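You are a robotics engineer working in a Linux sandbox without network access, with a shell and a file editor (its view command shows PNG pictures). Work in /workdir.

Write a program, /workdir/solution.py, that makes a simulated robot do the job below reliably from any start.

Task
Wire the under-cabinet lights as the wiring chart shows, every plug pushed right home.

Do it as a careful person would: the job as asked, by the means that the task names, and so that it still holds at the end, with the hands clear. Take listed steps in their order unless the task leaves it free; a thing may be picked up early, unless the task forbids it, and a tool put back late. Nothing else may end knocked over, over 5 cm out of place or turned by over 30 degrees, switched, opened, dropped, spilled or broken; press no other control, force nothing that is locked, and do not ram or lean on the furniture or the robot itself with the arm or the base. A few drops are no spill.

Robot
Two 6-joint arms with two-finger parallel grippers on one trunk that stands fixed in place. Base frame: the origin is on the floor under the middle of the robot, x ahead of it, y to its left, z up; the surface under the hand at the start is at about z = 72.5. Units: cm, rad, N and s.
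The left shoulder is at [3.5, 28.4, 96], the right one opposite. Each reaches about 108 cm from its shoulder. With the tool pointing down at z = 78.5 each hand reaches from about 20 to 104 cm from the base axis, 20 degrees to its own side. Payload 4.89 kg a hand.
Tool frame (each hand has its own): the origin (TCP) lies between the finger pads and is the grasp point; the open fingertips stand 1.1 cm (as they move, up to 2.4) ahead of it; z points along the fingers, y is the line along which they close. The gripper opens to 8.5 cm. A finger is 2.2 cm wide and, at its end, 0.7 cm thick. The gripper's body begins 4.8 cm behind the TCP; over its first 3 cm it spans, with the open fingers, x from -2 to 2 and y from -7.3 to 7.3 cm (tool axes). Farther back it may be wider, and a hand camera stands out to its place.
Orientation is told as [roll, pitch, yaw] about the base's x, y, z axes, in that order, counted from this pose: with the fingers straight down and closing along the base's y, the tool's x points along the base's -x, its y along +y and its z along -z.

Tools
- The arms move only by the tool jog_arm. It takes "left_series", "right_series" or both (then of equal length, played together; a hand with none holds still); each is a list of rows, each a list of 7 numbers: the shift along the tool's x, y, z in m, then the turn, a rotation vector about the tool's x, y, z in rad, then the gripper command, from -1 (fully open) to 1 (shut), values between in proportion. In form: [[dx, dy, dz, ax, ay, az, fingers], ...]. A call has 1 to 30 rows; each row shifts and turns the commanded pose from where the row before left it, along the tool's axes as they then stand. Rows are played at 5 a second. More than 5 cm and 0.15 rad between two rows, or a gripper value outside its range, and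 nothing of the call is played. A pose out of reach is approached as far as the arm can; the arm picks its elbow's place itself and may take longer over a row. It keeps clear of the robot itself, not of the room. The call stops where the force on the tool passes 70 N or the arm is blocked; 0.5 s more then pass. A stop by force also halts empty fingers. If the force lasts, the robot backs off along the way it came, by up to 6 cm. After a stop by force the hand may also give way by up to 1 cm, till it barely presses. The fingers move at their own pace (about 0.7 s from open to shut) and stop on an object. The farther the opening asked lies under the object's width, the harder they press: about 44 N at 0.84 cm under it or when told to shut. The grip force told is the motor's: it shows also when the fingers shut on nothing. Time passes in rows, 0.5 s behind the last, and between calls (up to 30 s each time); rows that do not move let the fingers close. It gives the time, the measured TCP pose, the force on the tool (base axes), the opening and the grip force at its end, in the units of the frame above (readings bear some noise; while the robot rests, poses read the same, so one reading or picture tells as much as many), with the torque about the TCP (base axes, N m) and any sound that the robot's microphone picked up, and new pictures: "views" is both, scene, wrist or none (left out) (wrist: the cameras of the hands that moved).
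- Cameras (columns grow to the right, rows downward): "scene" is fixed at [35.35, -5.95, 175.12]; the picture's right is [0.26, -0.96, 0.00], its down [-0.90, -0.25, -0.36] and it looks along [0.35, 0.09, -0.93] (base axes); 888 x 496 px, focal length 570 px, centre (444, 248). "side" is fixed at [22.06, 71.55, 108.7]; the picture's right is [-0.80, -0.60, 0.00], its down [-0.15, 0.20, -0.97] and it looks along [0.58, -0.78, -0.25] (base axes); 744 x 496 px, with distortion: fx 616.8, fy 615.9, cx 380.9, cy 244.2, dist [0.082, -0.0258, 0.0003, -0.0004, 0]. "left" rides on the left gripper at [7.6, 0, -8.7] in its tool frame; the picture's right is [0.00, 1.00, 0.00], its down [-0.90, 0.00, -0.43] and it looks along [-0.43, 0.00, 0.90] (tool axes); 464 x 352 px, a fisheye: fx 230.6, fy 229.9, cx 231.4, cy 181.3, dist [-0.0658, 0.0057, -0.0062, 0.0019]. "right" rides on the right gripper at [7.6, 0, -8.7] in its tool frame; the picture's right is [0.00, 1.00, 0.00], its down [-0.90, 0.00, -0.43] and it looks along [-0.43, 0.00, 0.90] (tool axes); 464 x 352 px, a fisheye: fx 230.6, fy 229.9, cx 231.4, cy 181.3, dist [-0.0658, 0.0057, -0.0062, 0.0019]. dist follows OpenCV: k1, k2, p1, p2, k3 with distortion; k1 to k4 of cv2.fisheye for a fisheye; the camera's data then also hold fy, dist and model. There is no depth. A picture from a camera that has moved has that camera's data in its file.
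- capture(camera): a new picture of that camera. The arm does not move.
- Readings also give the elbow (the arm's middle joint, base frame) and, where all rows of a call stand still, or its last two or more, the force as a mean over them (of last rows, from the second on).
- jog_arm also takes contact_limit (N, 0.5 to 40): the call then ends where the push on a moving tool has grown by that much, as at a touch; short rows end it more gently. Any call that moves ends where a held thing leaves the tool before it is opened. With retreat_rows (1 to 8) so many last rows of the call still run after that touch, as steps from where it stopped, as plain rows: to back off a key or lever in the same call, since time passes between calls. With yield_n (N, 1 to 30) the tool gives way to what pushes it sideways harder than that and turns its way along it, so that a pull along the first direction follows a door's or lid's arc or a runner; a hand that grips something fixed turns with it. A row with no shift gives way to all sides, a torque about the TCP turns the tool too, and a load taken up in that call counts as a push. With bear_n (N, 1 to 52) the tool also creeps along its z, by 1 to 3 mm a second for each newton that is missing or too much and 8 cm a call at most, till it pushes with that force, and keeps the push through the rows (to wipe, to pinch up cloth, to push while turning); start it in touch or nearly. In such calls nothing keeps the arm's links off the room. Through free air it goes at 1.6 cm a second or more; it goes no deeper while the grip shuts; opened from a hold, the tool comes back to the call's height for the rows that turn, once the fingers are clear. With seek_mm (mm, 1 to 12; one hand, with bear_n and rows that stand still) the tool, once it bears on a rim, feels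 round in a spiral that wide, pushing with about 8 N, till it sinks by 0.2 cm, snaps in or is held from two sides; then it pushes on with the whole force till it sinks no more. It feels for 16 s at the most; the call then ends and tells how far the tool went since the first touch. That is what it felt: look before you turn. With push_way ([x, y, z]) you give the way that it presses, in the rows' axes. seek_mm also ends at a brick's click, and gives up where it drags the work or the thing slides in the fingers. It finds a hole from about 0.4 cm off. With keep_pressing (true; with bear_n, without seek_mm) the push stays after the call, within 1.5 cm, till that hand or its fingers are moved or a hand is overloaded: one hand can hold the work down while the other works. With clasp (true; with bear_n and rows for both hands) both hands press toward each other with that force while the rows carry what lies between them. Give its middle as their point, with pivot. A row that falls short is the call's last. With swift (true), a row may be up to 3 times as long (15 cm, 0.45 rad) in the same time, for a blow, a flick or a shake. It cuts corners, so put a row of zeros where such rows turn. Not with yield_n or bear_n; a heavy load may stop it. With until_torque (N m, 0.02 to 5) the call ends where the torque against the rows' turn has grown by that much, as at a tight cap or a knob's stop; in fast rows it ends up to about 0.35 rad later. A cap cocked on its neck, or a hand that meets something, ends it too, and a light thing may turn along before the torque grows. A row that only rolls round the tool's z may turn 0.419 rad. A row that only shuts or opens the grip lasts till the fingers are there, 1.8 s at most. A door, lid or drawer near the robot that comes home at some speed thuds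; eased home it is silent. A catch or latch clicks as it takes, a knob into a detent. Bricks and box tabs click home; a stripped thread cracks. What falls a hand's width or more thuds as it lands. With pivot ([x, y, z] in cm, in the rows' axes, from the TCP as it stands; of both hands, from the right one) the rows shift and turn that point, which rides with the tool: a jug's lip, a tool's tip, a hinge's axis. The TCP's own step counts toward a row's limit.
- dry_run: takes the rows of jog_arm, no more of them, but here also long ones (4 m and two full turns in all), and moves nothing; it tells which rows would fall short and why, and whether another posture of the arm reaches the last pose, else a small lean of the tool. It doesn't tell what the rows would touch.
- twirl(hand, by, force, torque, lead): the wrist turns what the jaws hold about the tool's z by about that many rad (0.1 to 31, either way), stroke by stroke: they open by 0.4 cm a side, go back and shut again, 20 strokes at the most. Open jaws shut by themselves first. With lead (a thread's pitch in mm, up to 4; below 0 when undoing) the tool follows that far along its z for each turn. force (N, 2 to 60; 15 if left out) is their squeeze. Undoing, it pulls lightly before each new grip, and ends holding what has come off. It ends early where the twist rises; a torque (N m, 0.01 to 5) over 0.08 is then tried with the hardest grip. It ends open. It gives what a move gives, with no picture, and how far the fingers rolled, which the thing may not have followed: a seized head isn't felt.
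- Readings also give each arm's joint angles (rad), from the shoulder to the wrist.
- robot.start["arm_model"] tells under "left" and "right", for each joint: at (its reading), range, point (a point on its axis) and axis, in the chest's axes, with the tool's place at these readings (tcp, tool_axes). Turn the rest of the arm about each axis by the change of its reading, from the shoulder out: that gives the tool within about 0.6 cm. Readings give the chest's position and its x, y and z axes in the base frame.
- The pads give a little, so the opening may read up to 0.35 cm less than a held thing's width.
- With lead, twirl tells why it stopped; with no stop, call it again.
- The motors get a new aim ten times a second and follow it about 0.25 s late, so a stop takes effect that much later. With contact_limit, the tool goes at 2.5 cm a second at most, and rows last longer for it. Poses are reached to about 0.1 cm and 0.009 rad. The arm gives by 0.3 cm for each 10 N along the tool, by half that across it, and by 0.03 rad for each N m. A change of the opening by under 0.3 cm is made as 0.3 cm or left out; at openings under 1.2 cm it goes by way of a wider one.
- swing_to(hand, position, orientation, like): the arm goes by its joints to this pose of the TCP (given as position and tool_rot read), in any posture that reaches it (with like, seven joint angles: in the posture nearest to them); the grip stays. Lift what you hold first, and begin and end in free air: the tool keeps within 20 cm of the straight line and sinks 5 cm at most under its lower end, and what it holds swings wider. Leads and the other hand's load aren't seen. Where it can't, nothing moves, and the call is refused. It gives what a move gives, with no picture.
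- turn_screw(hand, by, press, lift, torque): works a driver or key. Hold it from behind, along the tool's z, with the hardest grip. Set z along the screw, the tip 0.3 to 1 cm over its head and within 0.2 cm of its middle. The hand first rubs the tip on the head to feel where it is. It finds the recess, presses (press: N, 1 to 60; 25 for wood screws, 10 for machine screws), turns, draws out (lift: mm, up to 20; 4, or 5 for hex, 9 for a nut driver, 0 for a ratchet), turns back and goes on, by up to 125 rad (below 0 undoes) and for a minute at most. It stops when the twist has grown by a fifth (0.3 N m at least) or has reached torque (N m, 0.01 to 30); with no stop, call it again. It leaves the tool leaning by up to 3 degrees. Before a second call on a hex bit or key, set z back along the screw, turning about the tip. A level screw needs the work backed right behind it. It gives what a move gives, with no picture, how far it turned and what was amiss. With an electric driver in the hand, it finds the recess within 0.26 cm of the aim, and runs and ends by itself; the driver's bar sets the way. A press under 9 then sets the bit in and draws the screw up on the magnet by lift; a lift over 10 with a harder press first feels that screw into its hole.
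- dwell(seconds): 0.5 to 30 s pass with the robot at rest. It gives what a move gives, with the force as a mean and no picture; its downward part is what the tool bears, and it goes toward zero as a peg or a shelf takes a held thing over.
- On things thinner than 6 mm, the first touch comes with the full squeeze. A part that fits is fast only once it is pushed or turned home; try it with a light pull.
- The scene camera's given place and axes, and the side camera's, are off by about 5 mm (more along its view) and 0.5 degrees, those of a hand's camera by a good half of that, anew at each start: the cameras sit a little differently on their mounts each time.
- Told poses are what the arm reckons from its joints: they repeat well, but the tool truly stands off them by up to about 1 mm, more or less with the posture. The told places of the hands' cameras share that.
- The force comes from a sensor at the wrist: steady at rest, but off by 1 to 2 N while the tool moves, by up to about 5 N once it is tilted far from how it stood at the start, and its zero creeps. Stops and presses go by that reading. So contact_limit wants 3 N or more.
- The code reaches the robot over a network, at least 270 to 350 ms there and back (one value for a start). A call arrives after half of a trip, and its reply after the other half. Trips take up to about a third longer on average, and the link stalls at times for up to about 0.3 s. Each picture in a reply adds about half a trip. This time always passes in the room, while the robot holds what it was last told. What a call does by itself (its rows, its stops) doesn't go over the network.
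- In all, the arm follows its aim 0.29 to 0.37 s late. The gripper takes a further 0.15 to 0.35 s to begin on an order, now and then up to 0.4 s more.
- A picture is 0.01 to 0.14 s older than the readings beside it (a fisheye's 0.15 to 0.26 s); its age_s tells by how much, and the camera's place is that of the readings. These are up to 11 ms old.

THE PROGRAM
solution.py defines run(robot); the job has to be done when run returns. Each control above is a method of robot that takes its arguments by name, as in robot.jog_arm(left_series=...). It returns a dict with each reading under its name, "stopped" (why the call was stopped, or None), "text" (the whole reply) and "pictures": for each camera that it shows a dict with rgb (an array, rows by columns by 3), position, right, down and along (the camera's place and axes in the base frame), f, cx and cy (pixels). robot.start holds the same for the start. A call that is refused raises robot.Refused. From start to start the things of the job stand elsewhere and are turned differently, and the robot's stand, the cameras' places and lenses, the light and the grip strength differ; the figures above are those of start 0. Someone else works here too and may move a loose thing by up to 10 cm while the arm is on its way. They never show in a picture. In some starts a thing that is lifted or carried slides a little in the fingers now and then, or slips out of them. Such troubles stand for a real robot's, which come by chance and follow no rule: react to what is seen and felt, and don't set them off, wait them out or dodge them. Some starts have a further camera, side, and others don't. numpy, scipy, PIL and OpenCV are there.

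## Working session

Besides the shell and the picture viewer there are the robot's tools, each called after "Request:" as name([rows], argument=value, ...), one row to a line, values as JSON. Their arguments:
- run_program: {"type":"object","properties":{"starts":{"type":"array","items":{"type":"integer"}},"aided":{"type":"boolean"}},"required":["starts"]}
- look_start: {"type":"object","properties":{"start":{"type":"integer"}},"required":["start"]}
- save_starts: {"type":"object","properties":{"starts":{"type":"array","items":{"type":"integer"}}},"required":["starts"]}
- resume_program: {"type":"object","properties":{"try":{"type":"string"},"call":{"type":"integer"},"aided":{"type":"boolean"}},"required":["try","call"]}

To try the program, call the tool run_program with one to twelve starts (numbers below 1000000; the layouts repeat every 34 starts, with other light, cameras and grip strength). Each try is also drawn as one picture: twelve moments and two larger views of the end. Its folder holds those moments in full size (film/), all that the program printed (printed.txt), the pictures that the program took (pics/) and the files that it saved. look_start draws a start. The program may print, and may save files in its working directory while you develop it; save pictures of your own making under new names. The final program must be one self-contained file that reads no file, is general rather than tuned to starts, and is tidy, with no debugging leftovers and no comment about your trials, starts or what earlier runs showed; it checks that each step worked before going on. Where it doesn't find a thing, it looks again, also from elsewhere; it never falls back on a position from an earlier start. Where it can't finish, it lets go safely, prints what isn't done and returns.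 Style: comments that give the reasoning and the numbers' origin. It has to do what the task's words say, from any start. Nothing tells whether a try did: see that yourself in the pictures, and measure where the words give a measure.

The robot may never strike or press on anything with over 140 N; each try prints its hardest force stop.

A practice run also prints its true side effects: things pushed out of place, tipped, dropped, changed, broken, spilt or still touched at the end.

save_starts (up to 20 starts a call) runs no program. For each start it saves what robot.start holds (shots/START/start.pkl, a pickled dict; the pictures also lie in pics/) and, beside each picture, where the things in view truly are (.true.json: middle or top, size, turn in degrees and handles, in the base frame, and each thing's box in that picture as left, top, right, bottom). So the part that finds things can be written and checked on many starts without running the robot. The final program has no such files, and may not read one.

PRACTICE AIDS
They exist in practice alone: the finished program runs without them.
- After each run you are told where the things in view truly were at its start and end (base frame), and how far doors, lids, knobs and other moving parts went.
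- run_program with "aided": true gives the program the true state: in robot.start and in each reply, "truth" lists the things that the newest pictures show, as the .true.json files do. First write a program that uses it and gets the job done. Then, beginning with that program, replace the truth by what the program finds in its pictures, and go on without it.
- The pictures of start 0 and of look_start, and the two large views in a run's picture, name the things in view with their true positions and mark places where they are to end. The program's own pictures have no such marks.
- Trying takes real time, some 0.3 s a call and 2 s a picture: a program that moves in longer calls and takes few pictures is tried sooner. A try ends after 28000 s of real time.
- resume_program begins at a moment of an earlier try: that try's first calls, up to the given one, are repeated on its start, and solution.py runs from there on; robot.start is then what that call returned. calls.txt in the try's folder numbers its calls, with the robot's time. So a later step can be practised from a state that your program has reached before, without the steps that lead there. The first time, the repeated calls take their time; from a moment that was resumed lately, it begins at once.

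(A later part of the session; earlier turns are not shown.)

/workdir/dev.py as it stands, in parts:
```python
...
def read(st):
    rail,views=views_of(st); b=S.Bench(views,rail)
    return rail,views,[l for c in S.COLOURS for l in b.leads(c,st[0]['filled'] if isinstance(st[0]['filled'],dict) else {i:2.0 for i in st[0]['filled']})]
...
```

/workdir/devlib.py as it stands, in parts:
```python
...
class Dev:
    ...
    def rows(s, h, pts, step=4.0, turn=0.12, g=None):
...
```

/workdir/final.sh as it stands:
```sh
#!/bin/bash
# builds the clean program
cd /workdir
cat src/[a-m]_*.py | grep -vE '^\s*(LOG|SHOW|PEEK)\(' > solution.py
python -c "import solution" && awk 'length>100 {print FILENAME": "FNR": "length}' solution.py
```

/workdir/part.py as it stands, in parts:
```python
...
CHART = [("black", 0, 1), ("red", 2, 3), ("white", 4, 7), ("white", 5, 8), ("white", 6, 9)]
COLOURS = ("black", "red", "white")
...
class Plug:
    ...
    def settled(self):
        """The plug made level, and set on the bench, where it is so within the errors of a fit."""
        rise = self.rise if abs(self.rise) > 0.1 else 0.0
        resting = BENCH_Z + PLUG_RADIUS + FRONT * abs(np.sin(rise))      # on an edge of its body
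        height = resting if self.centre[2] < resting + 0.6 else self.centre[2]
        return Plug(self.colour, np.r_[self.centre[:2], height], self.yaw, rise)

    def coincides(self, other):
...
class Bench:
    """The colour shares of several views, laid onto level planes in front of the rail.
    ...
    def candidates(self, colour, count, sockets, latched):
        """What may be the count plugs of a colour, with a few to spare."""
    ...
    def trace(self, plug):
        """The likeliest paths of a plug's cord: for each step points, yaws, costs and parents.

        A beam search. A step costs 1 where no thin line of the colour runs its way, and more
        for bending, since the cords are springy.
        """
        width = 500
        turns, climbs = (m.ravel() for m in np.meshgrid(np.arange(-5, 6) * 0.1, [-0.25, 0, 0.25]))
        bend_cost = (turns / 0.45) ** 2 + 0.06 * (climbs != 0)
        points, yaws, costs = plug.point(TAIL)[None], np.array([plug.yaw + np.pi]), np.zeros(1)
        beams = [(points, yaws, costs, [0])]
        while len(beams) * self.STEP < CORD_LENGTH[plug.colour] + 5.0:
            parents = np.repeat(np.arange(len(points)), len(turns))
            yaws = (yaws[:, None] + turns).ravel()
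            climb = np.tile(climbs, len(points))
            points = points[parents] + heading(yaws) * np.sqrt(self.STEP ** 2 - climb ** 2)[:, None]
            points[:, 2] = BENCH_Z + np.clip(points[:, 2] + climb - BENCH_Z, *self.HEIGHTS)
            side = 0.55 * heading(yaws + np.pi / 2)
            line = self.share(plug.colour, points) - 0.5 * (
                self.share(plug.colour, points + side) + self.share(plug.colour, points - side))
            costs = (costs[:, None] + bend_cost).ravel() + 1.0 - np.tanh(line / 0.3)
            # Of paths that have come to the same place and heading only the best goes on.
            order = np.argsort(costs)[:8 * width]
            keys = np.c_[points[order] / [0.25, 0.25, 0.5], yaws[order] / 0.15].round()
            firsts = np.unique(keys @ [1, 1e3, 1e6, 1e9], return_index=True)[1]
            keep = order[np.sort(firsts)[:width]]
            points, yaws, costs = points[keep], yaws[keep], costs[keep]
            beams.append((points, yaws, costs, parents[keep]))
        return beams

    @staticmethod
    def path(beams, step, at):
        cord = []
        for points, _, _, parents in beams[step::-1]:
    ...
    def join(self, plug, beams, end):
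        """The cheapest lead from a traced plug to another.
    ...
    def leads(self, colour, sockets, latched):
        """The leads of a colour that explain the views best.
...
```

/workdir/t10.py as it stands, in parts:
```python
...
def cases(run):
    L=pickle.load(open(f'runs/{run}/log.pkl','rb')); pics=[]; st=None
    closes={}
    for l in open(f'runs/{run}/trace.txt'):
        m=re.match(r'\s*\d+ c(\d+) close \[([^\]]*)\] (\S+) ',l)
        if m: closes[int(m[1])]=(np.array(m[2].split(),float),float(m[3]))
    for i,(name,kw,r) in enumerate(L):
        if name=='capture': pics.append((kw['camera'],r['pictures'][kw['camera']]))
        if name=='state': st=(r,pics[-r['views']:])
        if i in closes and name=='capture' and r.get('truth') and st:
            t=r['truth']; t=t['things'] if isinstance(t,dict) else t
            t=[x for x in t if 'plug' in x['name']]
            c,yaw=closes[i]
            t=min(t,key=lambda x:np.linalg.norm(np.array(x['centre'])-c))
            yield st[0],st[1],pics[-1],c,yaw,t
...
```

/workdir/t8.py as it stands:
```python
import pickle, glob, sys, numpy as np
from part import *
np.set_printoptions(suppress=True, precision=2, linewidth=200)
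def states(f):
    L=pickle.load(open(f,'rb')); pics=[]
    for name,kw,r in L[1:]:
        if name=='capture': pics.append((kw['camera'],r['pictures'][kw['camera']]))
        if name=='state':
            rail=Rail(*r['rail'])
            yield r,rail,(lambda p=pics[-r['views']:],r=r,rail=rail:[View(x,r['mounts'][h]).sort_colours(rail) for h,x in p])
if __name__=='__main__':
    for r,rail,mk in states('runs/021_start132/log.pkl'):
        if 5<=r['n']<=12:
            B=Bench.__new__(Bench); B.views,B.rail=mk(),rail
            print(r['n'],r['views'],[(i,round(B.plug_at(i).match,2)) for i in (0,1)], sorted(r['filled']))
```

View /workdir/tmp/a.png

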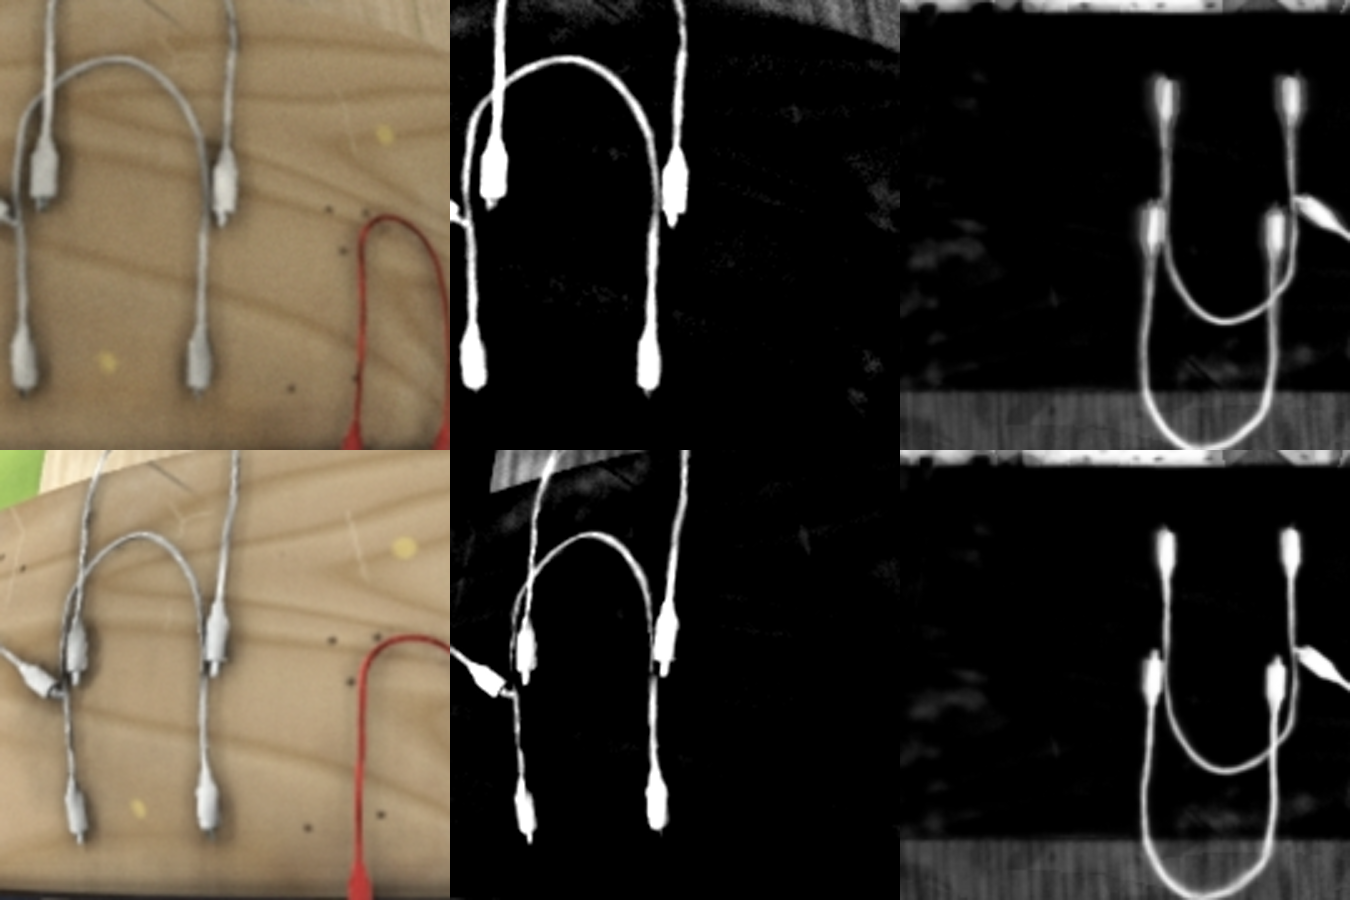

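```bash
cd /workdir && cat > t13.py <<'E'
import re, time, inspect, textwrap, sys
from t8 import *
import part
src=textwrap.dedent(inspect.getsource(Bench.trace))
def variant(width=500,crowd=0.0,cell=1.0,pool=8):
    s=src.replace('width = 500',f'width = {width}').replace('[:8 * width]',f'[:{pool} * width]')
    if crowd:
        s=s.replace('keep = order[np.sort(firsts)[:width]]',f'''keep = order[np.sort(firsts)]
        cells = (points[keep, :2] / {cell}).round() @ [1, 1e3]
        ranks = np.empty(len(keep))
        by_cell = np.argsort(cells, kind="stable")
        ranks[by_cell] = np.arange(len(keep)) - np.searchsorted(cells[by_cell], cells[by_cell])
        keep = keep[np.argsort(costs[keep] + {crowd} * ranks, kind="stable")[:width]]''')
    d=dict(vars(part)); exec(s,d); return d['trace']
VAR={'old':variant(),'w1500':variant(1500),'c.05':variant(crowd=0.05,pool=40),'c.15':variant(crowd=0.15,pool=40),'c.3':variant(crowd=0.3,pool=40)}
def hard():
    for f in sorted(glob.glob('runs/0[12]*/trace.txt')):
        run=f.split('/')[1]
        if run<'015': continue
        n=0
        for l in open(f):
            m=re.search(r'survey (\d+) (\d+) margin',l)
            if m and max([int(x) for x in re.findall(r'\b[brw](\d+)\[',l)]+[0])>=20 and m[2]=='8' and n<2:
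                n+=1; yield run,int(m[1])
if __name__=='__main__':
    H=list(hard()); print(len(H)); T=dict.fromkeys(VAR,0.0)
    for run,n in H[int(sys.argv[1])::2]:
        for r,rail,mk in states(f'runs/{run}/log.pkl'):
            if r['n']==n: break
        B=Bench(mk(),rail); filled=r['filled'] if isinstance(r['filled'],dict) else dict.fromkeys(r['filled'],2.0)
        cand={c:B.candidates(c,2*sum(x[0]==c for x in CHART),filled,set()) for c in COLOURS}
        B.candidates=lambda c,*a:cand[c]
        out=[]
        for k,v in VAR.items():
            Bench.trace=v; t=time.process_time()
            L=[l for c in COLOURS for l in B.leads(c,filled,set())]; T[k]+=time.process_time()-t
            out.append('%s %3.0f/%d s%2.0f'%(k,sum(l.cost for l in L),len(L),min(p.sureness for l in L for p in l.plugs)))
        print(run[4:],n,' | '.join(out),flush=True)
    print({k:round(v) for k,v in T.items()})
E
(OMP_NUM_THREADS=1 timeout 560 python t13.py 0 > tmp/h0.txt 2>&1 &  OMP_NUM_THREADS=1 timeout 560 python t13.py 1 > tmp/h1.txt 2>&1; wait); cat tmp/h0.txt tmp/h1.txt
```

```text
8
start37 14 old  33/5 s19 | w1500  33/5 s19 | c.05  33/5 s19 | c.15  33/5 s19 | c.3  34/5 s19
start128 10 old  69/5 s18 | w1500  45/5 s26 | c.05  45/5 s25 | c.15  45/5 s21 | c.3  46/5 s20
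start6817 5 old  70/5 s 1 | w1500  36/5 s27 | c.05  36/5 s27 | c.15  36/5 s27 | c.3  37/5 s27
start6823 9 old  72/5 s 4 | w1500  45/5 s27 | c.05  46/5 s27 | c.15  47/5 s27 | c.3  48/5 s25
{'old': 12, 'w1500': 30, 'c.05': 18, 'c.15': 18, 'c.3': 18}
8
start73 28 old  85/5 s 1 | w1500  84/5 s 2 | c.05  84/5 s 2 | c.15  84/5 s 2 | c.3  82/5 s 0
start137840 1 old  60/5 s18 | w1500  58/5 s19 | c.05  53/5 s25 | c.15  51/5 s26 | c.3  50/5 s27
start6817 7 old  69/5 s 1 | w1500  35/5 s33 | c.05  35/5 s33 | c.15  35/5 s33 | c.3  35/5 s33
start6823 11 old  48/5 s25 | w1500  46/5 s28 | c.05  46/5 s26 | c.15  47/5 s24 | c.3  49/5 s23
{'old': 12, 'w1500': 31, 'c.05': 18, 'c.15': 18, 'c.3': 18}
```

```bash
cd /workdir && cp part.py tmp/part_old.py && python - <<'E'
p='src/d_leads.py'; s=open(p).read()
old='''            order = np.argsort(costs)[:8 * width]
            keys = np.c_[points[order] / [0.25, 0.25, 0.5], yaws[order] / 0.15].round()
            firsts = np.unique(keys @ [1, 1e3, 1e6, 1e9], return_index=True)[1]
            keep = order[np.sort(firsts)[:width]]
'''
assert old in s
s=s.replace(old,'''            order = np.argsort(costs)
            keys = np.c_[points[order] / [0.25, 0.25, 0.5], yaws[order] / 0.15].round()
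            keep = order[np.unique(keys @ [1, 1e3, 1e6, 1e9], return_index=True)[1]]
            # Each better path in the same square cm counts a tenth of a step against it, so that
            # the many paths along one cord don't crowd out those along another.
            squares = points[keep, :2].round() @ [1, 1e3]
            order = np.lexsort((costs[keep], squares))
            keep, squares = keep[order], squares[order]
            rivals = np.arange(len(keep)) - np.searchsorted(squares, squares)
            keep = keep[np.argsort(costs[keep] + 0.1 * rivals)[:width]]
''')
old='''        """The plug made level, and set on the bench, where it is so within the errors of a fit."""
        rise = self.rise if abs(self.rise) > 0.1 else 0.0
'''
assert old in s
s=s.replace(old,'''        """The plug made level, and set on the bench, where it is so within the errors of a fit.

        A fitted tilt is good to 0.1 at best, and to 0.25 where cords blur the outline.
        """
        rise = self.rise if abs(self.rise) > 0.1 + 0.7 * (1.0 - self.match) else 0.0
''')
open(p,'w').write(s)
E
cat src/[a-m]_*.py | grep -vE '^\s*(LOG|SHOW|PEEK)\(' > part.py; cat > t14.py <<'E'
import sys,time,importlib.util
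from t8 import *
import t13
sp=importlib.util.spec_from_file_location('old','tmp/part_old.py'); old=importlib.util.module_from_spec(sp); sys.modules['old']=old; sp.loader.exec_module(old)
new=Bench.trace; rng=np.random.default_rng(int(sys.argv[1])); rows=[]
def sig(L): return sorted(tuple(sorted(tuple(p.centre.round(1)) for p in l.plugs)) for l in L)
for f in sorted(glob.glob('runs/0[12][0-9]_*/log.pkl'))[-32:][int(sys.argv[1])::2]:
    S=list(states(f))
    for i in rng.choice(len(S),min(3,len(S)),replace=False):
        r,rail,mk=S[i]
        B=Bench(mk(),rail); filled=r['filled'] if isinstance(r['filled'],dict) else dict.fromkeys(r['filled'],2.0)
        cand={c:B.candidates(c,2*sum(x[0]==c for x in CHART),filled,set()) for c in COLOURS}
        B.candidates=lambda c,*a:cand[c]; o=[]
        for v in (old.Bench.trace,new):
            Bench.trace=v; L=[l for c in COLOURS for l in B.leads(c,filled,set())]
            o.append((sum(l.cost for l in L),min(p.sureness for l in L for p in l.plugs),sig(L)))
        rows.append([o[0][0],o[1][0],o[0][1],o[1][1]])
        if o[0][2]!=o[1][2] or abs(o[0][0]-o[1][0])>3 or (min(o[0][1],o[1][1])<6 and abs(o[0][1]-o[1][1])>1): print(f.split('/')[1],r['n'],np.round(rows[-1]),'same' if o[0][2]==o[1][2] else 'DIFFERENT',flush=True)
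print(len(rows),np.mean(rows,0))
E
sed -i 's/^VAR=.*/VAR={}/' t13.py
(OMP_NUM_THREADS=1 timeout 570 python t14.py 0 > tmp/h0.txt 2>&1 &  OMP_NUM_THREADS=1 timeout 570 python t14.py 1 > tmp/h1.txt 2>&1; wait); cat tmp/h0.txt tmp/h1.txt
```

```text
020_start128 12 [64. 39. 22. 47.] same
021_start132 9 [82. 82.  0.  0.] DIFFERENT
028_start137840 1 [60. 51. 18. 26.] same
029_start6817 11 [67. 34.  2. 34.] same
029_start6817 14 [58. 35. 11. 11.] same
```

```bash
cd /workdir && ./final.sh; python -m pyflakes solution.py 2>/dev/null; diff tmp/final_v1.py solution.py | grep '^>' | cut -c3-; grep -nE "LOG|SHOW|TRUTH|open\(|truth" solution.py; cp solution.py tmp/final_v2.py; md5sum solution.py
```

```text
    def settled(self):
        """The plug made level, and set on the bench, where it is so within the errors of a fit.

        A fitted tilt is good to 0.1 at best, and to 0.25 where cords blur the outline.
        """
        rise = self.rise if abs(self.rise) > 0.1 + 0.7 * (1.0 - self.match) else 0.0
        resting = BENCH_Z + PLUG_RADIUS + FRONT * abs(np.sin(rise))      # on an edge of its body
        height = resting if self.centre[2] < resting + 0.6 else self.centre[2]
        return Plug(self.colour, np.r_[self.centre[:2], height], self.yaw, rise)

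            order = np.argsort(costs)
            keep = order[np.unique(keys @ [1, 1e3, 1e6, 1e9], return_index=True)[1]]
            # Each better path in the same square cm counts a tenth of a step against it, so that
            # the many paths along one cord don't crowd out those along another.
            squares = points[keep, :2].round() @ [1, 1e3]
            order = np.lexsort((costs[keep], squares))
            keep, squares = keep[order], squares[order]
            rivals = np.arange(len(keep)) - np.searchsorted(squares, squares)
            keep = keep[np.argsort(costs[keep] + 0.1 * rivals)[:width]]
    # How far the hand may lean at a socket: back till its camera nears the hanging cords, forward
    # till the fingers meet the housing's top edge.
    LEANS = (-0.55, 0.24)

    def come_over(self, hand, plug):
        """Brings a hand high over a plug and the other one out of its way."""
        self.travel({hand: [self.grip_pose(hand, plug, self.TRAVEL)], other: [parked]}, settle=1)

    def hover(self, hand, plug):
        self.come_over(hand, plug)
        """The plug as seen from nearby; someone may have moved it since the survey.

        Its cord can hold it tilted, which shows only from the sides. Ends hovering over it.
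        """
        # 7 aside is 18 degrees off the vertical; straight above has to do where that is too far.
        stations = [Plug(plug.colour, plug.point(0.0, aside), plug.yaw) for aside in (7, -7, 0)]
        views = []
        for station in sorted(stations, key=lambda at: self.spare_reach(hand, at) < 0.0)[:2]:
            self.come_over(hand, station)
            views.append(self.view(hand))
        seen = fit_plug(views, plug, stiffness=(0.3, 0.3, 0.5, 0.5, 0.5))
        self.hover(hand, plug)
        seen = fit_plug([self.view(hand)], seen.settled(),
        """Returns how the plug is held: how far its axis is under the TCP, and its tilt."""
        return height - plug.point(GRIP_AT)[2], plug.rise
    def insert(self, hand, index, depth, tilt):
        home = self.grip_pose(hand, self.home_plug(hand, index), SOCKET_HEIGHT - 0.02)
        # The hand leans by the plug's tilt, which brings the plug level.
        home += pose(depth * (up(np.cos(tilt)) + np.sin(tilt) * ahead), pitch=tilt)
        depth, tilt = self.pick_up(hand, plug, move.grasp)
            entered = self.LEANS[0] < tilt < self.LEANS[1] and self.insert(hand, index, depth, tilt)
        if not entered:         # it may sit askew in the fingers: grip it anew, lying another way
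            self.trouble.append(plug.centre)
            raise Setback(f"the plug did not go into {SOCKET_NAMES[index]}")
297a7eb73919ecfd3d8709009da45c5d  solution.py
```

Request:
run_program(starts=[510004,510017,510022,510023,510002,510009,510013,510019,510026,510028,510031,510011])

```text
start 510004: the program ran to its end; ended at 739 s after 306 calls; force stops 0; side effects: none; picture: runs/030_start510004/film.png
truly, at the start (base frame, cm): black lead middle [70.0, 24.6, 72.8]; black plug middle [77.7, 30.2, 73.1], turned -72.0 degrees; black plug middle [79.0, 25.0, 73.2], turned -67.0 degrees; red lead middle [74.1, 22.7, 72.9]; red plug middle [83.3, 19.7, 73.1], turned -127.0 degrees; red plug middle [79.7, 14.9, 73.1], turned -125.0 degrees; white lead middle [68.3, -9.6, 72.8]; white plug middle [79.6, -6.0, 73.1], turned -98.0 degrees; white plug middle [78.3, -15.9, 73.1], turned -99.0 degrees; white lead middle [72.9, -14.2, 72.7]; white plug middle [84.0, -10.0, 73.1], turned -94.0 degrees; white plug middle [83.2, -20.0, 73.1], turned -94.0 degrees; white lead middle [70.9, -36.6, 72.7]; white plug middle [81.1, -30.6, 73.1], turned -84.0 degrees; white plug middle [82.1, -40.5, 73.1], turned -84.0 degrees
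truly, at the end (base frame, cm): black lead middle [78.4, 19.2, 74.0]; black plug middle [86.7, 24.0, 75.7], turned -89.0 degrees; black plug middle [86.7, 16.5, 75.7], turned -90.0 degrees; red lead middle [77.8, 8.7, 74.1]; red plug middle [86.7, 12.5, 75.7], turned -91.0 degrees; red plug middle [86.7, 5.3, 75.7], turned -90.0 degrees; white lead middle [76.6, -7.8, 73.9]; white plug middle [86.7, 1.1, 75.7], turned -90.0 degrees; white plug middle [86.7, -16.5, 75.7], turned -90.0 degrees; white lead middle [78.2, -15.9, 74.1]; white plug middle [86.7, -2.5, 75.7], turned -90.0 degrees; white plug middle [86.7, -26.0, 75.7], turned -90.0 degrees; white lead middle [79.2, -20.2, 74.6]; white plug middle [86.7, -6.1, 75.7], turned -90.0 degrees; white plug middle [86.7, -35.5, 75.7], turned -91.0 degrees; wiring chart middle [115.4, -3.4, 85.8], turned -97.0 degrees
All five leads are plugged in as the chart shows.

start 510017: the program ran to its end; ended at 702 s after 293 calls; force stops 0; side effects: none; picture: runs/030_start510017/film.png
truly, at the start (base frame, cm): black lead middle [65.6, 33.8, 72.8]; black plug middle [73.9, 38.1, 73.1], turned -81.0 degrees; black plug middle [74.8, 32.2, 73.1], turned -81.0 degrees; red lead middle [58.9, 14.6, 72.7]; red plug middle [67.9, 18.0, 73.1], turned -87.0 degrees; red plug middle [68.2, 12.0, 73.1], turned -87.0 degrees; white lead middle [66.2, 0.8, 72.7]; white plug middle [76.9, 5.9, 73.1], turned -89.0 degrees; white plug middle [77.0, -4.1, 73.1], turned -89.0 degrees; white lead middle [55.8, 2.5, 72.7]; white plug middle [66.8, 7.0, 73.1], turned -93.0 degrees; white plug middle [66.3, -2.9, 73.2], turned -92.0 degrees; white lead middle [57.0, -11.5, 72.7]; white plug middle [67.6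, -6.1, 73.1], turned -88.0 degrees; white plug middle [67.9, -16.1, 73.1], turned -88.0 degrees
truly, at the end (base frame, cm): black lead middle [73.1, 30.2, 74.2]; black plug middle [81.7, 34.1, 75.7], turned -91.0 degrees; black plug middle [81.7, 26.5, 75.7], turned -90.0 degrees; red lead middle [72.8, 18.8, 74.2]; red plug middle [81.7, 22.5, 75.7], turned -90.0 degrees; red plug middle [81.7, 15.3, 75.7], turned -90.0 degrees; white lead middle [72.5, -4.4, 73.9]; white plug middle [81.7, 7.5, 75.7], turned -90.0 degrees; white plug middle [81.7, -16.0, 75.7], turned -90.0 degrees; white lead middle [71.6, 2.4, 74.1]; white plug middle [81.7, 11.1, 75.7], turned -90.0 degrees; white plug middle [81.7, -6.5, 75.7], turned -90.0 degrees; white lead middle [74.1, -10.9, 74.3]; white plug middle [81.7, 3.9, 75.7], turned -90.0 degrees; white plug middle [81.7, -25.5, 75.7], turned -91.0 degrees; wiring chart middle [110.3, 9.3, 85.8], turned -79.0 degrees
All five leads are plugged in as the chart shows.

start 510022: the program ran to its end; ended at 975 s after 406 calls; force stops 0; side effects: none; picture: runs/030_start510022/film.png
truly, at the start (base frame, cm): black lead middle [61.9, 36.0, 72.8]; black plug middle [69.9, 40.9, 73.1], turned -77.0 degrees; black plug middle [71.2, 35.1, 73.1], turned -77.0 degrees; red lead middle [60.6, 24.6, 72.7]; red plug middle [69.9, 26.8, 73.1], turned -95.0 degrees; red plug middle [69.4, 20.8, 73.1], turned -95.0 degrees; white lead middle [63.1, 11.7, 72.8]; white plug middle [74.9, 13.6, 73.1], turned -106.0 degrees; white plug middle [72.2, 4.0, 73.1], turned -106.0 degrees; white lead middle [56.4, 5.0, 72.7]; white plug middle [67.3, 9.6, 73.1], turned -92.0 degrees; white plug middle [67.0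, -0.3, 73.1], turned -92.0 degrees; white lead middle [64.2, -10.4, 72.7]; white plug middle [75.8, -8.0, 73.1], turned -103.0 degrees; white plug middle [73.5, -17.7, 73.1], turned -103.0 degrees
truly, at the end (base frame, cm): black lead middle [73.1, 30.2, 74.2]; black plug middle [81.7, 34.1, 75.7], turned -89.0 degrees; black plug middle [81.7, 26.5, 75.7], turned -90.0 degrees; red lead middle [72.8, 18.4, 74.2]; red plug middle [81.7, 22.5, 75.7], turned -90.0 degrees; red plug middle [81.7, 15.3, 75.7], turned -90.0 degrees; white lead middle [71.6, 2.1, 74.0]; white plug middle [81.7, 11.1, 75.7], turned -90.0 degrees; white plug middle [81.7, -6.5, 75.7], turned -90.0 degrees; white lead middle [72.6, -3.2, 74.0]; white plug middle [81.7, 7.4, 75.7], turned -89.0 degrees; white plug middle [81.7, -16.0, 75.7], turned -92.0 degrees; white lead middle [74.3, -10.9, 74.0]; white plug middle [81.7, 3.9, 75.7], turned -90.0 degrees; white plug middle [81.7, -25.5, 75.7], turned -91.0 degrees; wiring chart middle [111.3, 8.6, 85.8], turned -93.0 degrees
Trying again: the fingers did not close on it alone.
Trying again: the plug or its cord is caught.
Trying again: the fingers did not close on it alone.
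All five leads are plugged in as the chart shows.

start 510023: the program ran to its end; ended at 755 s after 329 calls; force stops 0; side effects: none; picture: runs/030_start510023/film.png
truly, at the start (base frame, cm): black lead middle [65.1, 31.6, 72.8]; black plug middle [74.3, 30.0, 73.1], turned -119.0 degrees; black plug middle [71.4, 24.7, 73.1], turned -119.0 degrees; red lead middle [55.5, 5.8, 72.8]; red plug middle [65.0, 7.3, 73.1], turned -99.0 degrees; red plug middle [64.0, 1.3, 73.1], turned -99.0 degrees; white lead middle [64.7, 8.6, 72.7]; white plug middle [76.5, 10.5, 73.1], turned -106.0 degrees; white plug middle [73.8, 0.9, 73.1], turned -106.0 degrees; white lead middle [62.1, -8.3, 72.7]; white plug middle [73.2, -4.2, 73.1], turned -94.0 degrees; white plug middle [72.4, -14.1, 73.1], turned -94.0 degrees; white lead middle [62.3, -37.2, 72.7]; white plug middle [70.1, -28.3, 73.1], turned -66.0 degrees; white plug middle [74.1, -37.4, 73.1], turned -66.0 degrees
truly, at the end (base frame, cm): black lead middle [73.1, 20.2, 74.2]; black plug middle [81.7, 24.1, 75.7], turned -90.0 degrees; black plug middle [81.7, 16.5, 75.7], turned -90.0 degrees; red lead middle [72.9, 9.5, 74.5]; red plug middle [81.7, 5.3, 75.7], turned 90.0 degrees; red plug middle [81.7, 12.5, 75.7], turned 90.0 degrees; white lead middle [71.6, -7.5, 74.0]; white plug middle [81.7, 1.1, 75.7], turned -90.0 degrees; white plug middle [81.7, -16.5, 75.7], turned -90.0 degrees; white lead middle [72.5, -14.2, 73.9]; white plug middle [81.7, -2.5, 75.7], turned -90.0 degrees; white plug middle [81.7, -26.0, 75.7], turned -90.0 degrees; white lead middle [74.2, -20.9, 74.4]; white plug middle [81.7, -6.1, 75.7], turned -90.0 degrees; white plug middle [81.7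, -35.5, 75.7], turned -91.0 degrees; wiring chart middle [112.4, -9.2, 85.8], turned -85.0 degrees
All five leads are plugged in as the chart shows.

start 510002: the program ran to its end; ended at 720 s after 315 calls; force stops 0; side effects: none; picture: runs/030_start510002/film.png
truly, at the start (base frame, cm): black lead middle [68.5, 22.1, 72.8]; black plug middle [77.8, 23.1, 73.1], turned -103.0 degrees; black plug middle [76.4, 17.2, 73.1], turned -103.0 degrees; red lead middle [66.6, 12.3, 72.7]; red plug middle [76.2, 12.3, 73.1], turned -108.0 degrees; red plug middle [74.3, 6.6, 73.1], turned -108.0 degrees; white lead middle [61.0, -4.4, 72.7]; white plug middle [72.1, -0.3, 73.1], turned -94.0 degrees; white plug middle [71.4, -10.2, 73.1], turned -94.0 degrees; white lead middle [61.7, -23.5, 72.7]; white plug middle [70.8, -16.0, 73.1], turned -76.0 degrees; white plug middle [73.3, -25.7, 73.1], turned -76.0 degrees; white lead middle [61.8, -24.9, 72.8]; white plug middle [73.4, -19.8, 73.1], turned -89.0 degrees; white plug middle [71.7, -30.1, 73.1], turned -87.0 degrees
truly, at the end (base frame, cm): black lead middle [73.1, 15.2, 74.2]; black plug middle [81.7, 19.1, 75.7], turned -90.0 degrees; black plug middle [81.7, 11.5, 75.7], turned -90.0 degrees; red lead middle [72.8, 3.8, 74.2]; red plug middle [81.7, 7.5, 75.7], turned -90.0 degrees; red plug middle [81.7, 0.3, 75.7], turned -90.0 degrees; white lead middle [71.6, -12.7, 74.0]; white plug middle [81.7, -3.9, 75.7], turned -90.0 degrees; white plug middle [81.7, -21.5, 75.7], turned -90.0 degrees; white lead middle [72.5, -19.3, 73.9]; white plug middle [81.7, -7.5, 75.7], turned -90.0 degrees; white plug middle [81.7, -31.0, 75.7], turned -91.0 degrees; white lead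 middle [74.2, -25.9, 74.3]; white plug middle [81.7, -11.1, 75.7], turned -90.0 degrees; white plug middle [81.7, -40.5, 75.7], turned -90.0 degrees; wiring chart middle [108.1, -3.4, 85.8], turned -85.0 degrees
All five leads are plugged in as the chart shows.

start 510009: the program ran to its end; ended at 773 s after 318 calls; force stops 0; side effects: none; picture: runs/030_start510009/film.png
truly, at the start (base frame, cm): black lead middle [65.2, 38.1, 72.8]; black plug middle [74.5, 38.0, 73.1], turned -110.0 degrees; black plug middle [72.5, 32.3, 73.1], turned -110.0 degrees; red lead middle [72.6, 27.0, 72.7]; red plug middle [81.8, 29.7, 73.1], turned -92.0 degrees; red plug middle [81.6, 23.7, 73.1], turned -92.0 degrees; white lead middle [65.8, 7.9, 72.7]; white plug middle [75.8, 14.3, 73.1], turned -83.0 degrees; white plug middle [77.1, 4.4, 73.1], turned -83.0 degrees; white lead middle [64.1, -4.0, 72.7]; white plug middle [75.5, -0.6, 73.1], turned -98.0 degrees; white plug middle [74.1, -10.5, 73.1], turned -98.0 degrees; white lead middle [69.4, -22.5, 72.7]; white plug middle [80.1, -17.4, 73.1], turned -89.0 degrees; white plug middle [80.2, -27.4, 73.1], turned -89.0 degrees
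truly, at the end (base frame, cm): black lead middle [78.1, 30.1, 74.2]; black plug middle [86.7, 34.1, 75.7], turned -90.0 degrees; black plug middle [86.7, 26.5, 75.7], turned -90.0 degrees; red lead middle [77.8, 18.8, 74.2]; red plug middle [86.7, 22.5, 75.7], turned -90.0 degrees; red plug middle [86.7, 15.3, 75.7], turned -90.0 degrees; white lead middle [76.6, 2.2, 74.0]; white plug middle [86.7, 11.1, 75.7], turned -90.0 degrees; white plug middle [86.7, -6.5, 75.7], turned -90.0 degrees; white lead middle [77.5, -4.3, 73.9]; white plug middle [86.7, 7.5, 75.7], turned -90.0 degrees; white plug middle [86.7, -16.0, 75.7], turned -90.0 degrees; white lead middle [79.1, -10.9, 74.6]; white plug middle [86.7, 3.9, 75.8], turned -89.0 degrees; white plug middle [86.7, -25.5, 75.7], turned -90.0 degrees; wiring chart middle [116.0, 8.5, 85.8], turned -97.0 degrees
All five leads are plugged in as the chart shows.

start 510013: the program ran to its end; ended at 683 s after 290 calls; force stops 0; side effects: none; picture: runs/030_start510013/film.png
truly, at the start (base frame, cm): black lead middle [69.8, 33.5, 73.2]; black plug middle [78.6, 34.4, 73.1], turned 102.0 degrees; black plug middle [72.4, 25.3, 73.1], turned 11.0 degrees; red lead middle [72.9, 21.5, 73.2]; red plug middle [82.4, 21.8, 73.1], turned -104.0 degrees; red plug middle [80.9, 16.2, 73.1], turned -107.0 degrees; white lead middle [71.2, -6.4, 72.7]; white plug middle [79.5, 0.6, 73.1], turned -81.0 degrees; white plug middle [83.8, -8.8, 73.1], turned -79.0 degrees; white lead middle [66.5, -9.1, 72.8]; white plug middle [77.0, -3.3, 73.1], turned -84.0 degrees; white plug middle [77.6, -13.3, 73.1], turned -86.0 degrees; white lead middle [66.1, -30.4, 72.7]; white plug middle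 [72.2, -20.3, 73.1], turned -56.0 degrees; white plug middle [77.8, -28.5, 73.1], turned -56.0 degrees
truly, at the end (base frame, cm): black lead middle [78.1, 25.4, 74.7]; black plug middle [86.7, 21.5, 75.7], turned 90.0 degrees; black plug middle [86.7, 29.1, 75.8], turned 90.0 degrees; red lead middle [77.8, 13.8, 74.2]; red plug middle [86.7, 17.5, 75.7], turned -90.0 degrees; red plug middle [86.7, 10.3, 75.7], turned -90.0 degrees; white lead middle [76.6, -2.8, 73.9]; white plug middle [86.7, 6.1, 75.7], turned -90.0 degrees; white plug middle [86.7, -11.5, 75.7], turned -90.0 degrees; white lead middle [77.5, -9.2, 74.1]; white plug middle [86.7, 2.4, 75.7], turned -89.0 degrees; white plug middle [86.7, -21.0, 75.7], turned -90.0 degrees; white lead middle [79.2, -15.8, 74.5]; white plug middle [86.7, -1.1, 75.7], turned -90.0 degrees; white plug middle [86.7, -30.5, 75.7], turned -90.0 degrees; wiring chart middle [114.5, -9.1, 85.8], turned -86.0 degrees
All five leads are plugged in as the chart shows.

start 510019: the program ran to its end; ended at 835 s after 353 calls; force stops 0; side effects: none; picture: runs/030_start510019/film.png
truly, at the start (base frame, cm): black lead middle [67.5, 28.8, 72.8]; black plug middle [76.8, 27.4, 73.1], turned -117.0 degrees; black plug middle [74.0, 22.1, 73.1], turned -117.0 degrees; red lead middle [69.2, 8.8, 72.7]; red plug middle [76.9, 14.5, 73.1], turned -72.0 degrees; red plug middle [78.8, 8.8, 73.1], turned -72.0 degrees; white lead middle [71.3, -7.1, 72.7]; white plug middle [82.6, -3.5, 73.1], turned -97.0 degrees; white plug middle [81.4, -13.4, 73.1], turned -97.0 degrees; white lead middle [71.2, -12.4, 72.8]; white plug middle [81.9, -7.1, 73.1], turned -88.0 degrees; white plug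 middle [82.1, -17.1, 73.1], turned -89.0 degrees; white lead middle [71.3, -29.0, 72.7]; white plug middle [82.8, -26.0, 73.1], turned -100.0 degrees; white plug middle [81.1, -35.8, 73.1], turned -100.0 degrees
truly, at the end (base frame, cm): black lead middle [78.1, 20.3, 74.2]; black plug middle [86.7, 24.1, 75.7], turned -90.0 degrees; black plug middle [86.7, 16.5, 75.7], turned -90.0 degrees; red lead middle [77.8, 8.8, 74.2]; red plug middle [86.7, 12.5, 75.7], turned -90.0 degrees; red plug middle [86.7, 5.3, 75.7], turned -90.0 degrees; white lead middle [76.6, -7.4, 73.8]; white plug middle [86.7, 1.1, 75.7], turned -90.0 degrees; white plug middle [86.7, -16.5, 75.7], turned -90.0 degrees; white lead middle [77.5, -14.4, 74.1]; white plug middle [86.7, -2.5, 75.7], turned -90.0 degrees; white plug middle [86.7, -26.0, 75.7], turned -90.0 degrees; white lead middle [79.4, -21.2, 74.3]; white plug middle [86.7, -6.1, 75.7], turned -90.0 degrees; white plug middle [86.7, -35.5, 75.7], turned -90.0 degrees; wiring chart middle [115.6, -12.2, 85.8], turned -81.0 degrees
Trying again: the fingers did not close on it alone.
All five leads are plugged in as the chart shows.

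start 510026: the program ran to its end; ended at 792 s after 330 calls; force stops 0; side effects: none; picture: runs/030_start510026/film.png
truly, at the start (base frame, cm): black lead middle [64.2, 24.9, 72.8]; black plug middle [72.9, 28.2, 73.1], turned -88.0 degrees; black plug middle [73.1, 22.2, 73.1], turned -88.0 degrees; red lead middle [60.4, 7.5, 72.9]; red plug middle [70.1, 8.9, 73.1], turned -103.0 degrees; red plug middle [68.7, 2.9, 73.1], turned -97.0 degrees; white lead middle [65.5, 0.9, 72.7]; white plug middle [76.5, 5.2, 73.1], turned -93.0 degrees; white plug middle [75.9, -4.7, 73.1], turned -93.0 degrees; white lead middle [63.6, -9.7, 72.7]; white plug middle [75.4, -8.3, 73.1], turned -108.0 degrees; white plug middle [72.3, -17.8, 73.1], turned -108.0 degrees; white lead middle [57.0, -35.2, 72.7]; white plug middle [67.6, -29.7, 73.1], turned -88.0 degrees; white plug middle [68.0, -39.7, 73.1], turned -88.0 degrees
truly, at the end (base frame, cm): black lead middle [73.0, 15.3, 74.1]; black plug middle [81.7, 19.1, 75.7], turned -90.0 degrees; black plug middle [81.6, 11.5, 75.7], turned -90.0 degrees; red lead middle [72.9, 3.6, 74.2]; red plug middle [81.7, 7.5, 75.7], turned -90.0 degrees; red plug middle [81.7, 0.3, 75.7], turned -90.0 degrees; white lead middle [74.6, -16.9, 75.3]; white plug middle [81.7, -31.0, 75.7], turned -91.0 degrees; white plug middle [81.7, -7.5, 75.7], turned -90.0 degrees; white lead middle [71.8, -14.1, 73.9]; white plug middle [81.7, -3.9, 75.7], turned -89.0 degrees; white plug middle [81.7, -21.5, 75.7], turned -90.0 degrees; white lead middle [74.1, -25.8, 74.4]; white plug middle [81.7, -11.1, 75.7], turned -90.0 degrees; white plug middle [81.7, -40.5, 75.7], turned -91.0 degrees; wiring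 chart middle [109.4, -9.7, 85.8], turned -79.0 degrees
All five leads are plugged in as the chart shows.

start 510028: the program ran to its end; ended at 742 s after 316 calls; force stops 0; side effects: none; picture: runs/030_start510028/film.png
truly, at the start (base frame, cm): black lead middle [56.4, 28.8, 72.7]; black plug middle [62.9, 35.4, 73.1], turned -63.0 degrees; black plug middle [65.6, 30.1, 73.1], turned -63.0 degrees; red lead middle [57.3, 17.2, 72.7]; red plug middle [67.0, 18.0, 73.1], turned -108.0 degrees; red plug middle [65.4, 12.0, 73.1], turned -105.0 degrees; white lead middle [64.4, 21.2, 72.8]; white plug middle [76.2, 21.7, 73.1], turned -111.0 degrees; white plug middle [72.4, 12.4, 73.1], turned -112.0 degrees; white lead middle [64.5, -2.1, 72.7]; white plug middle [72.8, 6.4, 73.1], turned -69.0 degrees; white plug middle [76.4, -3.0, 73.1], turned -69.0 degrees; white lead middle [67.0, -19.7, 72.7]; white plug middle [75.9, -11.8, 73.1], turned -73.0 degrees; white plug middle [78.7, -21.4, 73.1], turned -73.0 degrees
truly, at the end (base frame, cm): black lead middle [73.1, 30.3, 74.2]; black plug middle [81.7, 34.1, 75.7], turned -90.0 degrees; black plug middle [81.7, 26.5, 75.7], turned -90.0 degrees; red lead middle [75.7, 22.6, 75.0]; red plug middle [81.7, 22.5, 75.7], turned -90.0 degrees; red plug middle [81.7, 15.3, 75.7], turned -90.0 degrees; white lead middle [71.5, 2.0, 74.0]; white plug middle [81.6, 11.0, 75.7], turned -89.0 degrees; white plug middle [81.7, -6.5, 75.7], turned -90.0 degrees; white lead middle [72.5, -4.2, 73.9]; white plug middle [81.7, 7.5, 75.7], turned -90.0 degrees; white plug middle [81.7, -16.0, 75.7], turned -90.0 degrees; white lead middle [74.1, -10.9, 74.4]; white plug middle [81.7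, 3.9, 75.7], turned -90.0 degrees; white plug middle [81.7, -25.5, 75.7], turned -90.0 degrees; wiring chart middle [113.2, 10.9, 85.8], turned -89.0 degrees
Trying again: a finger came down on something.
All five leads are plugged in as the chart shows.

start 510031: the program ran to its end; ended at 675 s after 287 calls; force stops 0; side effects: none; picture: runs/030_start510031/film.png
truly, at the start (base frame, cm): black lead middle [73.8, 15.7, 72.8]; black plug middle [82.6, 18.9, 73.1], turned -88.0 degrees; black plug middle [82.8, 12.9, 73.1], turned -88.0 degrees; red lead middle [66.4, 0.7, 72.7]; red plug middle [75.2, 4.5, 73.1], turned -85.0 degrees; red plug middle [75.7, -1.4, 73.1], turned -85.0 degrees; white lead middle [66.0, -8.5, 72.7]; white plug middle [77.5, -5.7, 73.1], turned -98.0 degrees; white plug middle [75.7, -14.9, 73.1], turned -101.0 degrees; white lead middle [68.1, -19.8, 72.7]; white plug middle [80.1, -20.3, 73.1], turned -120.0 degrees; white plug middle [75.2, -29.0, 73.1], turned -115.0 degrees; white lead middle [66.2, -47.3, 72.7]; white plug middle [73.3, -37.9, 73.1], turned -62.0 degrees; white plug middle [78.0, -46.7, 73.1], turned -62.0 degrees
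truly, at the end (base frame, cm): black lead middle [78.0, 10.2, 74.2]; black plug middle [86.7, 14.1, 75.7], turned -90.0 degrees; black plug middle [86.7, 6.5, 75.7], turned -90.0 degrees; red lead middle [77.8, -1.1, 74.2]; red plug middle [86.7, 2.5, 75.7], turned -91.0 degrees; red plug middle [86.7, -4.7, 75.7], turned -90.0 degrees; white lead middle [76.6, -17.7, 74.0]; white plug middle [86.7, -8.9, 75.7], turned -90.0 degrees; white plug middle [86.7, -26.5, 75.7], turned -90.0 degrees; white lead middle [77.5, -24.2, 73.9]; white plug middle [86.7, -12.5, 75.7], turned -90.0 degrees; white plug middle [86.7, -36.0, 75.7], turned -90.0 degrees; white lead middle [79.1, -30.8, 74.6]; white plug middle [86.7, -16.1, 75.7], turned -90.0 degrees; white plug middle [86.7, -45.5, 75.7], turned -90.0 degrees; wiring chart middle [112.5, -13.1, 85.8], turned -96.0 degrees
All five leads are plugged in as the chart shows.

start 510011: the program ran to its end; ended at 672 s after 288 calls; force stops 0; side effects: none; picture: runs/030_start510011/film.png
truly, at the start (base frame, cm): black lead middle [62.2, 16.6, 72.8]; black plug middle [70.3, 21.3, 73.1], turned -79.0 degrees; black plug middle [71.4, 15.4, 73.2], turned -78.0 degrees; red lead middle [71.5, 15.8, 72.7]; red plug middle [81.1, 14.6, 73.1], turned -115.0 degrees; red plug middle [78.5, 9.2, 73.1], turned -115.0 degrees; white lead middle [70.4, -4.8, 72.7]; white plug middle [78.8, 3.6, 73.1], turned -69.0 degrees; white plug middle [82.2, -5.8, 73.1], turned -71.0 degrees; white lead middle [68.7, -10.1, 72.9]; white plug middle [80.6, -10.5, 73.2], turned -117.0 degrees; white plug middle [75.9, -19.5, 73.1], turned -116.0 degrees; white lead middle [66.6, -32.1, 72.7]; white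 plug middle [77.2, -26.7, 73.1], turned -88.0 degrees; white plug middle [77.6, -36.7, 73.1], turned -88.0 degrees
truly, at the end (base frame, cm): black lead middle [78.1, 20.8, 74.3]; black plug middle [86.7, 24.1, 75.7], turned -90.0 degrees; black plug middle [86.7, 16.5, 75.8], turned -91.0 degrees; red lead middle [77.7, 9.0, 74.2]; red plug middle [86.6, 12.5, 75.7], turned -91.0 degrees; red plug middle [86.7, 5.3, 75.7], turned -90.0 degrees; white lead middle [76.6, -7.8, 74.0]; white plug middle [86.7, 1.1, 75.7], turned -90.0 degrees; white plug middle [86.7, -16.5, 75.7], turned -90.0 degrees; white lead middle [77.5, -14.2, 73.9]; white plug middle [86.7, -2.5, 75.7], turned -90.0 degrees; white plug middle [86.7, -26.0, 75.7], turned -90.0 degrees; white lead middle [79.1, -20.8, 74.6]; white plug middle [86.7, -6.1, 75.7], turned -90.0 degrees; white plug middle [86.7, -35.5, 75.7], turned -91.0 degrees; wiring chart middle [112.9, -6.9, 85.8], turned -93.0 degrees
All five leads are plugged in as the chart shows.
```

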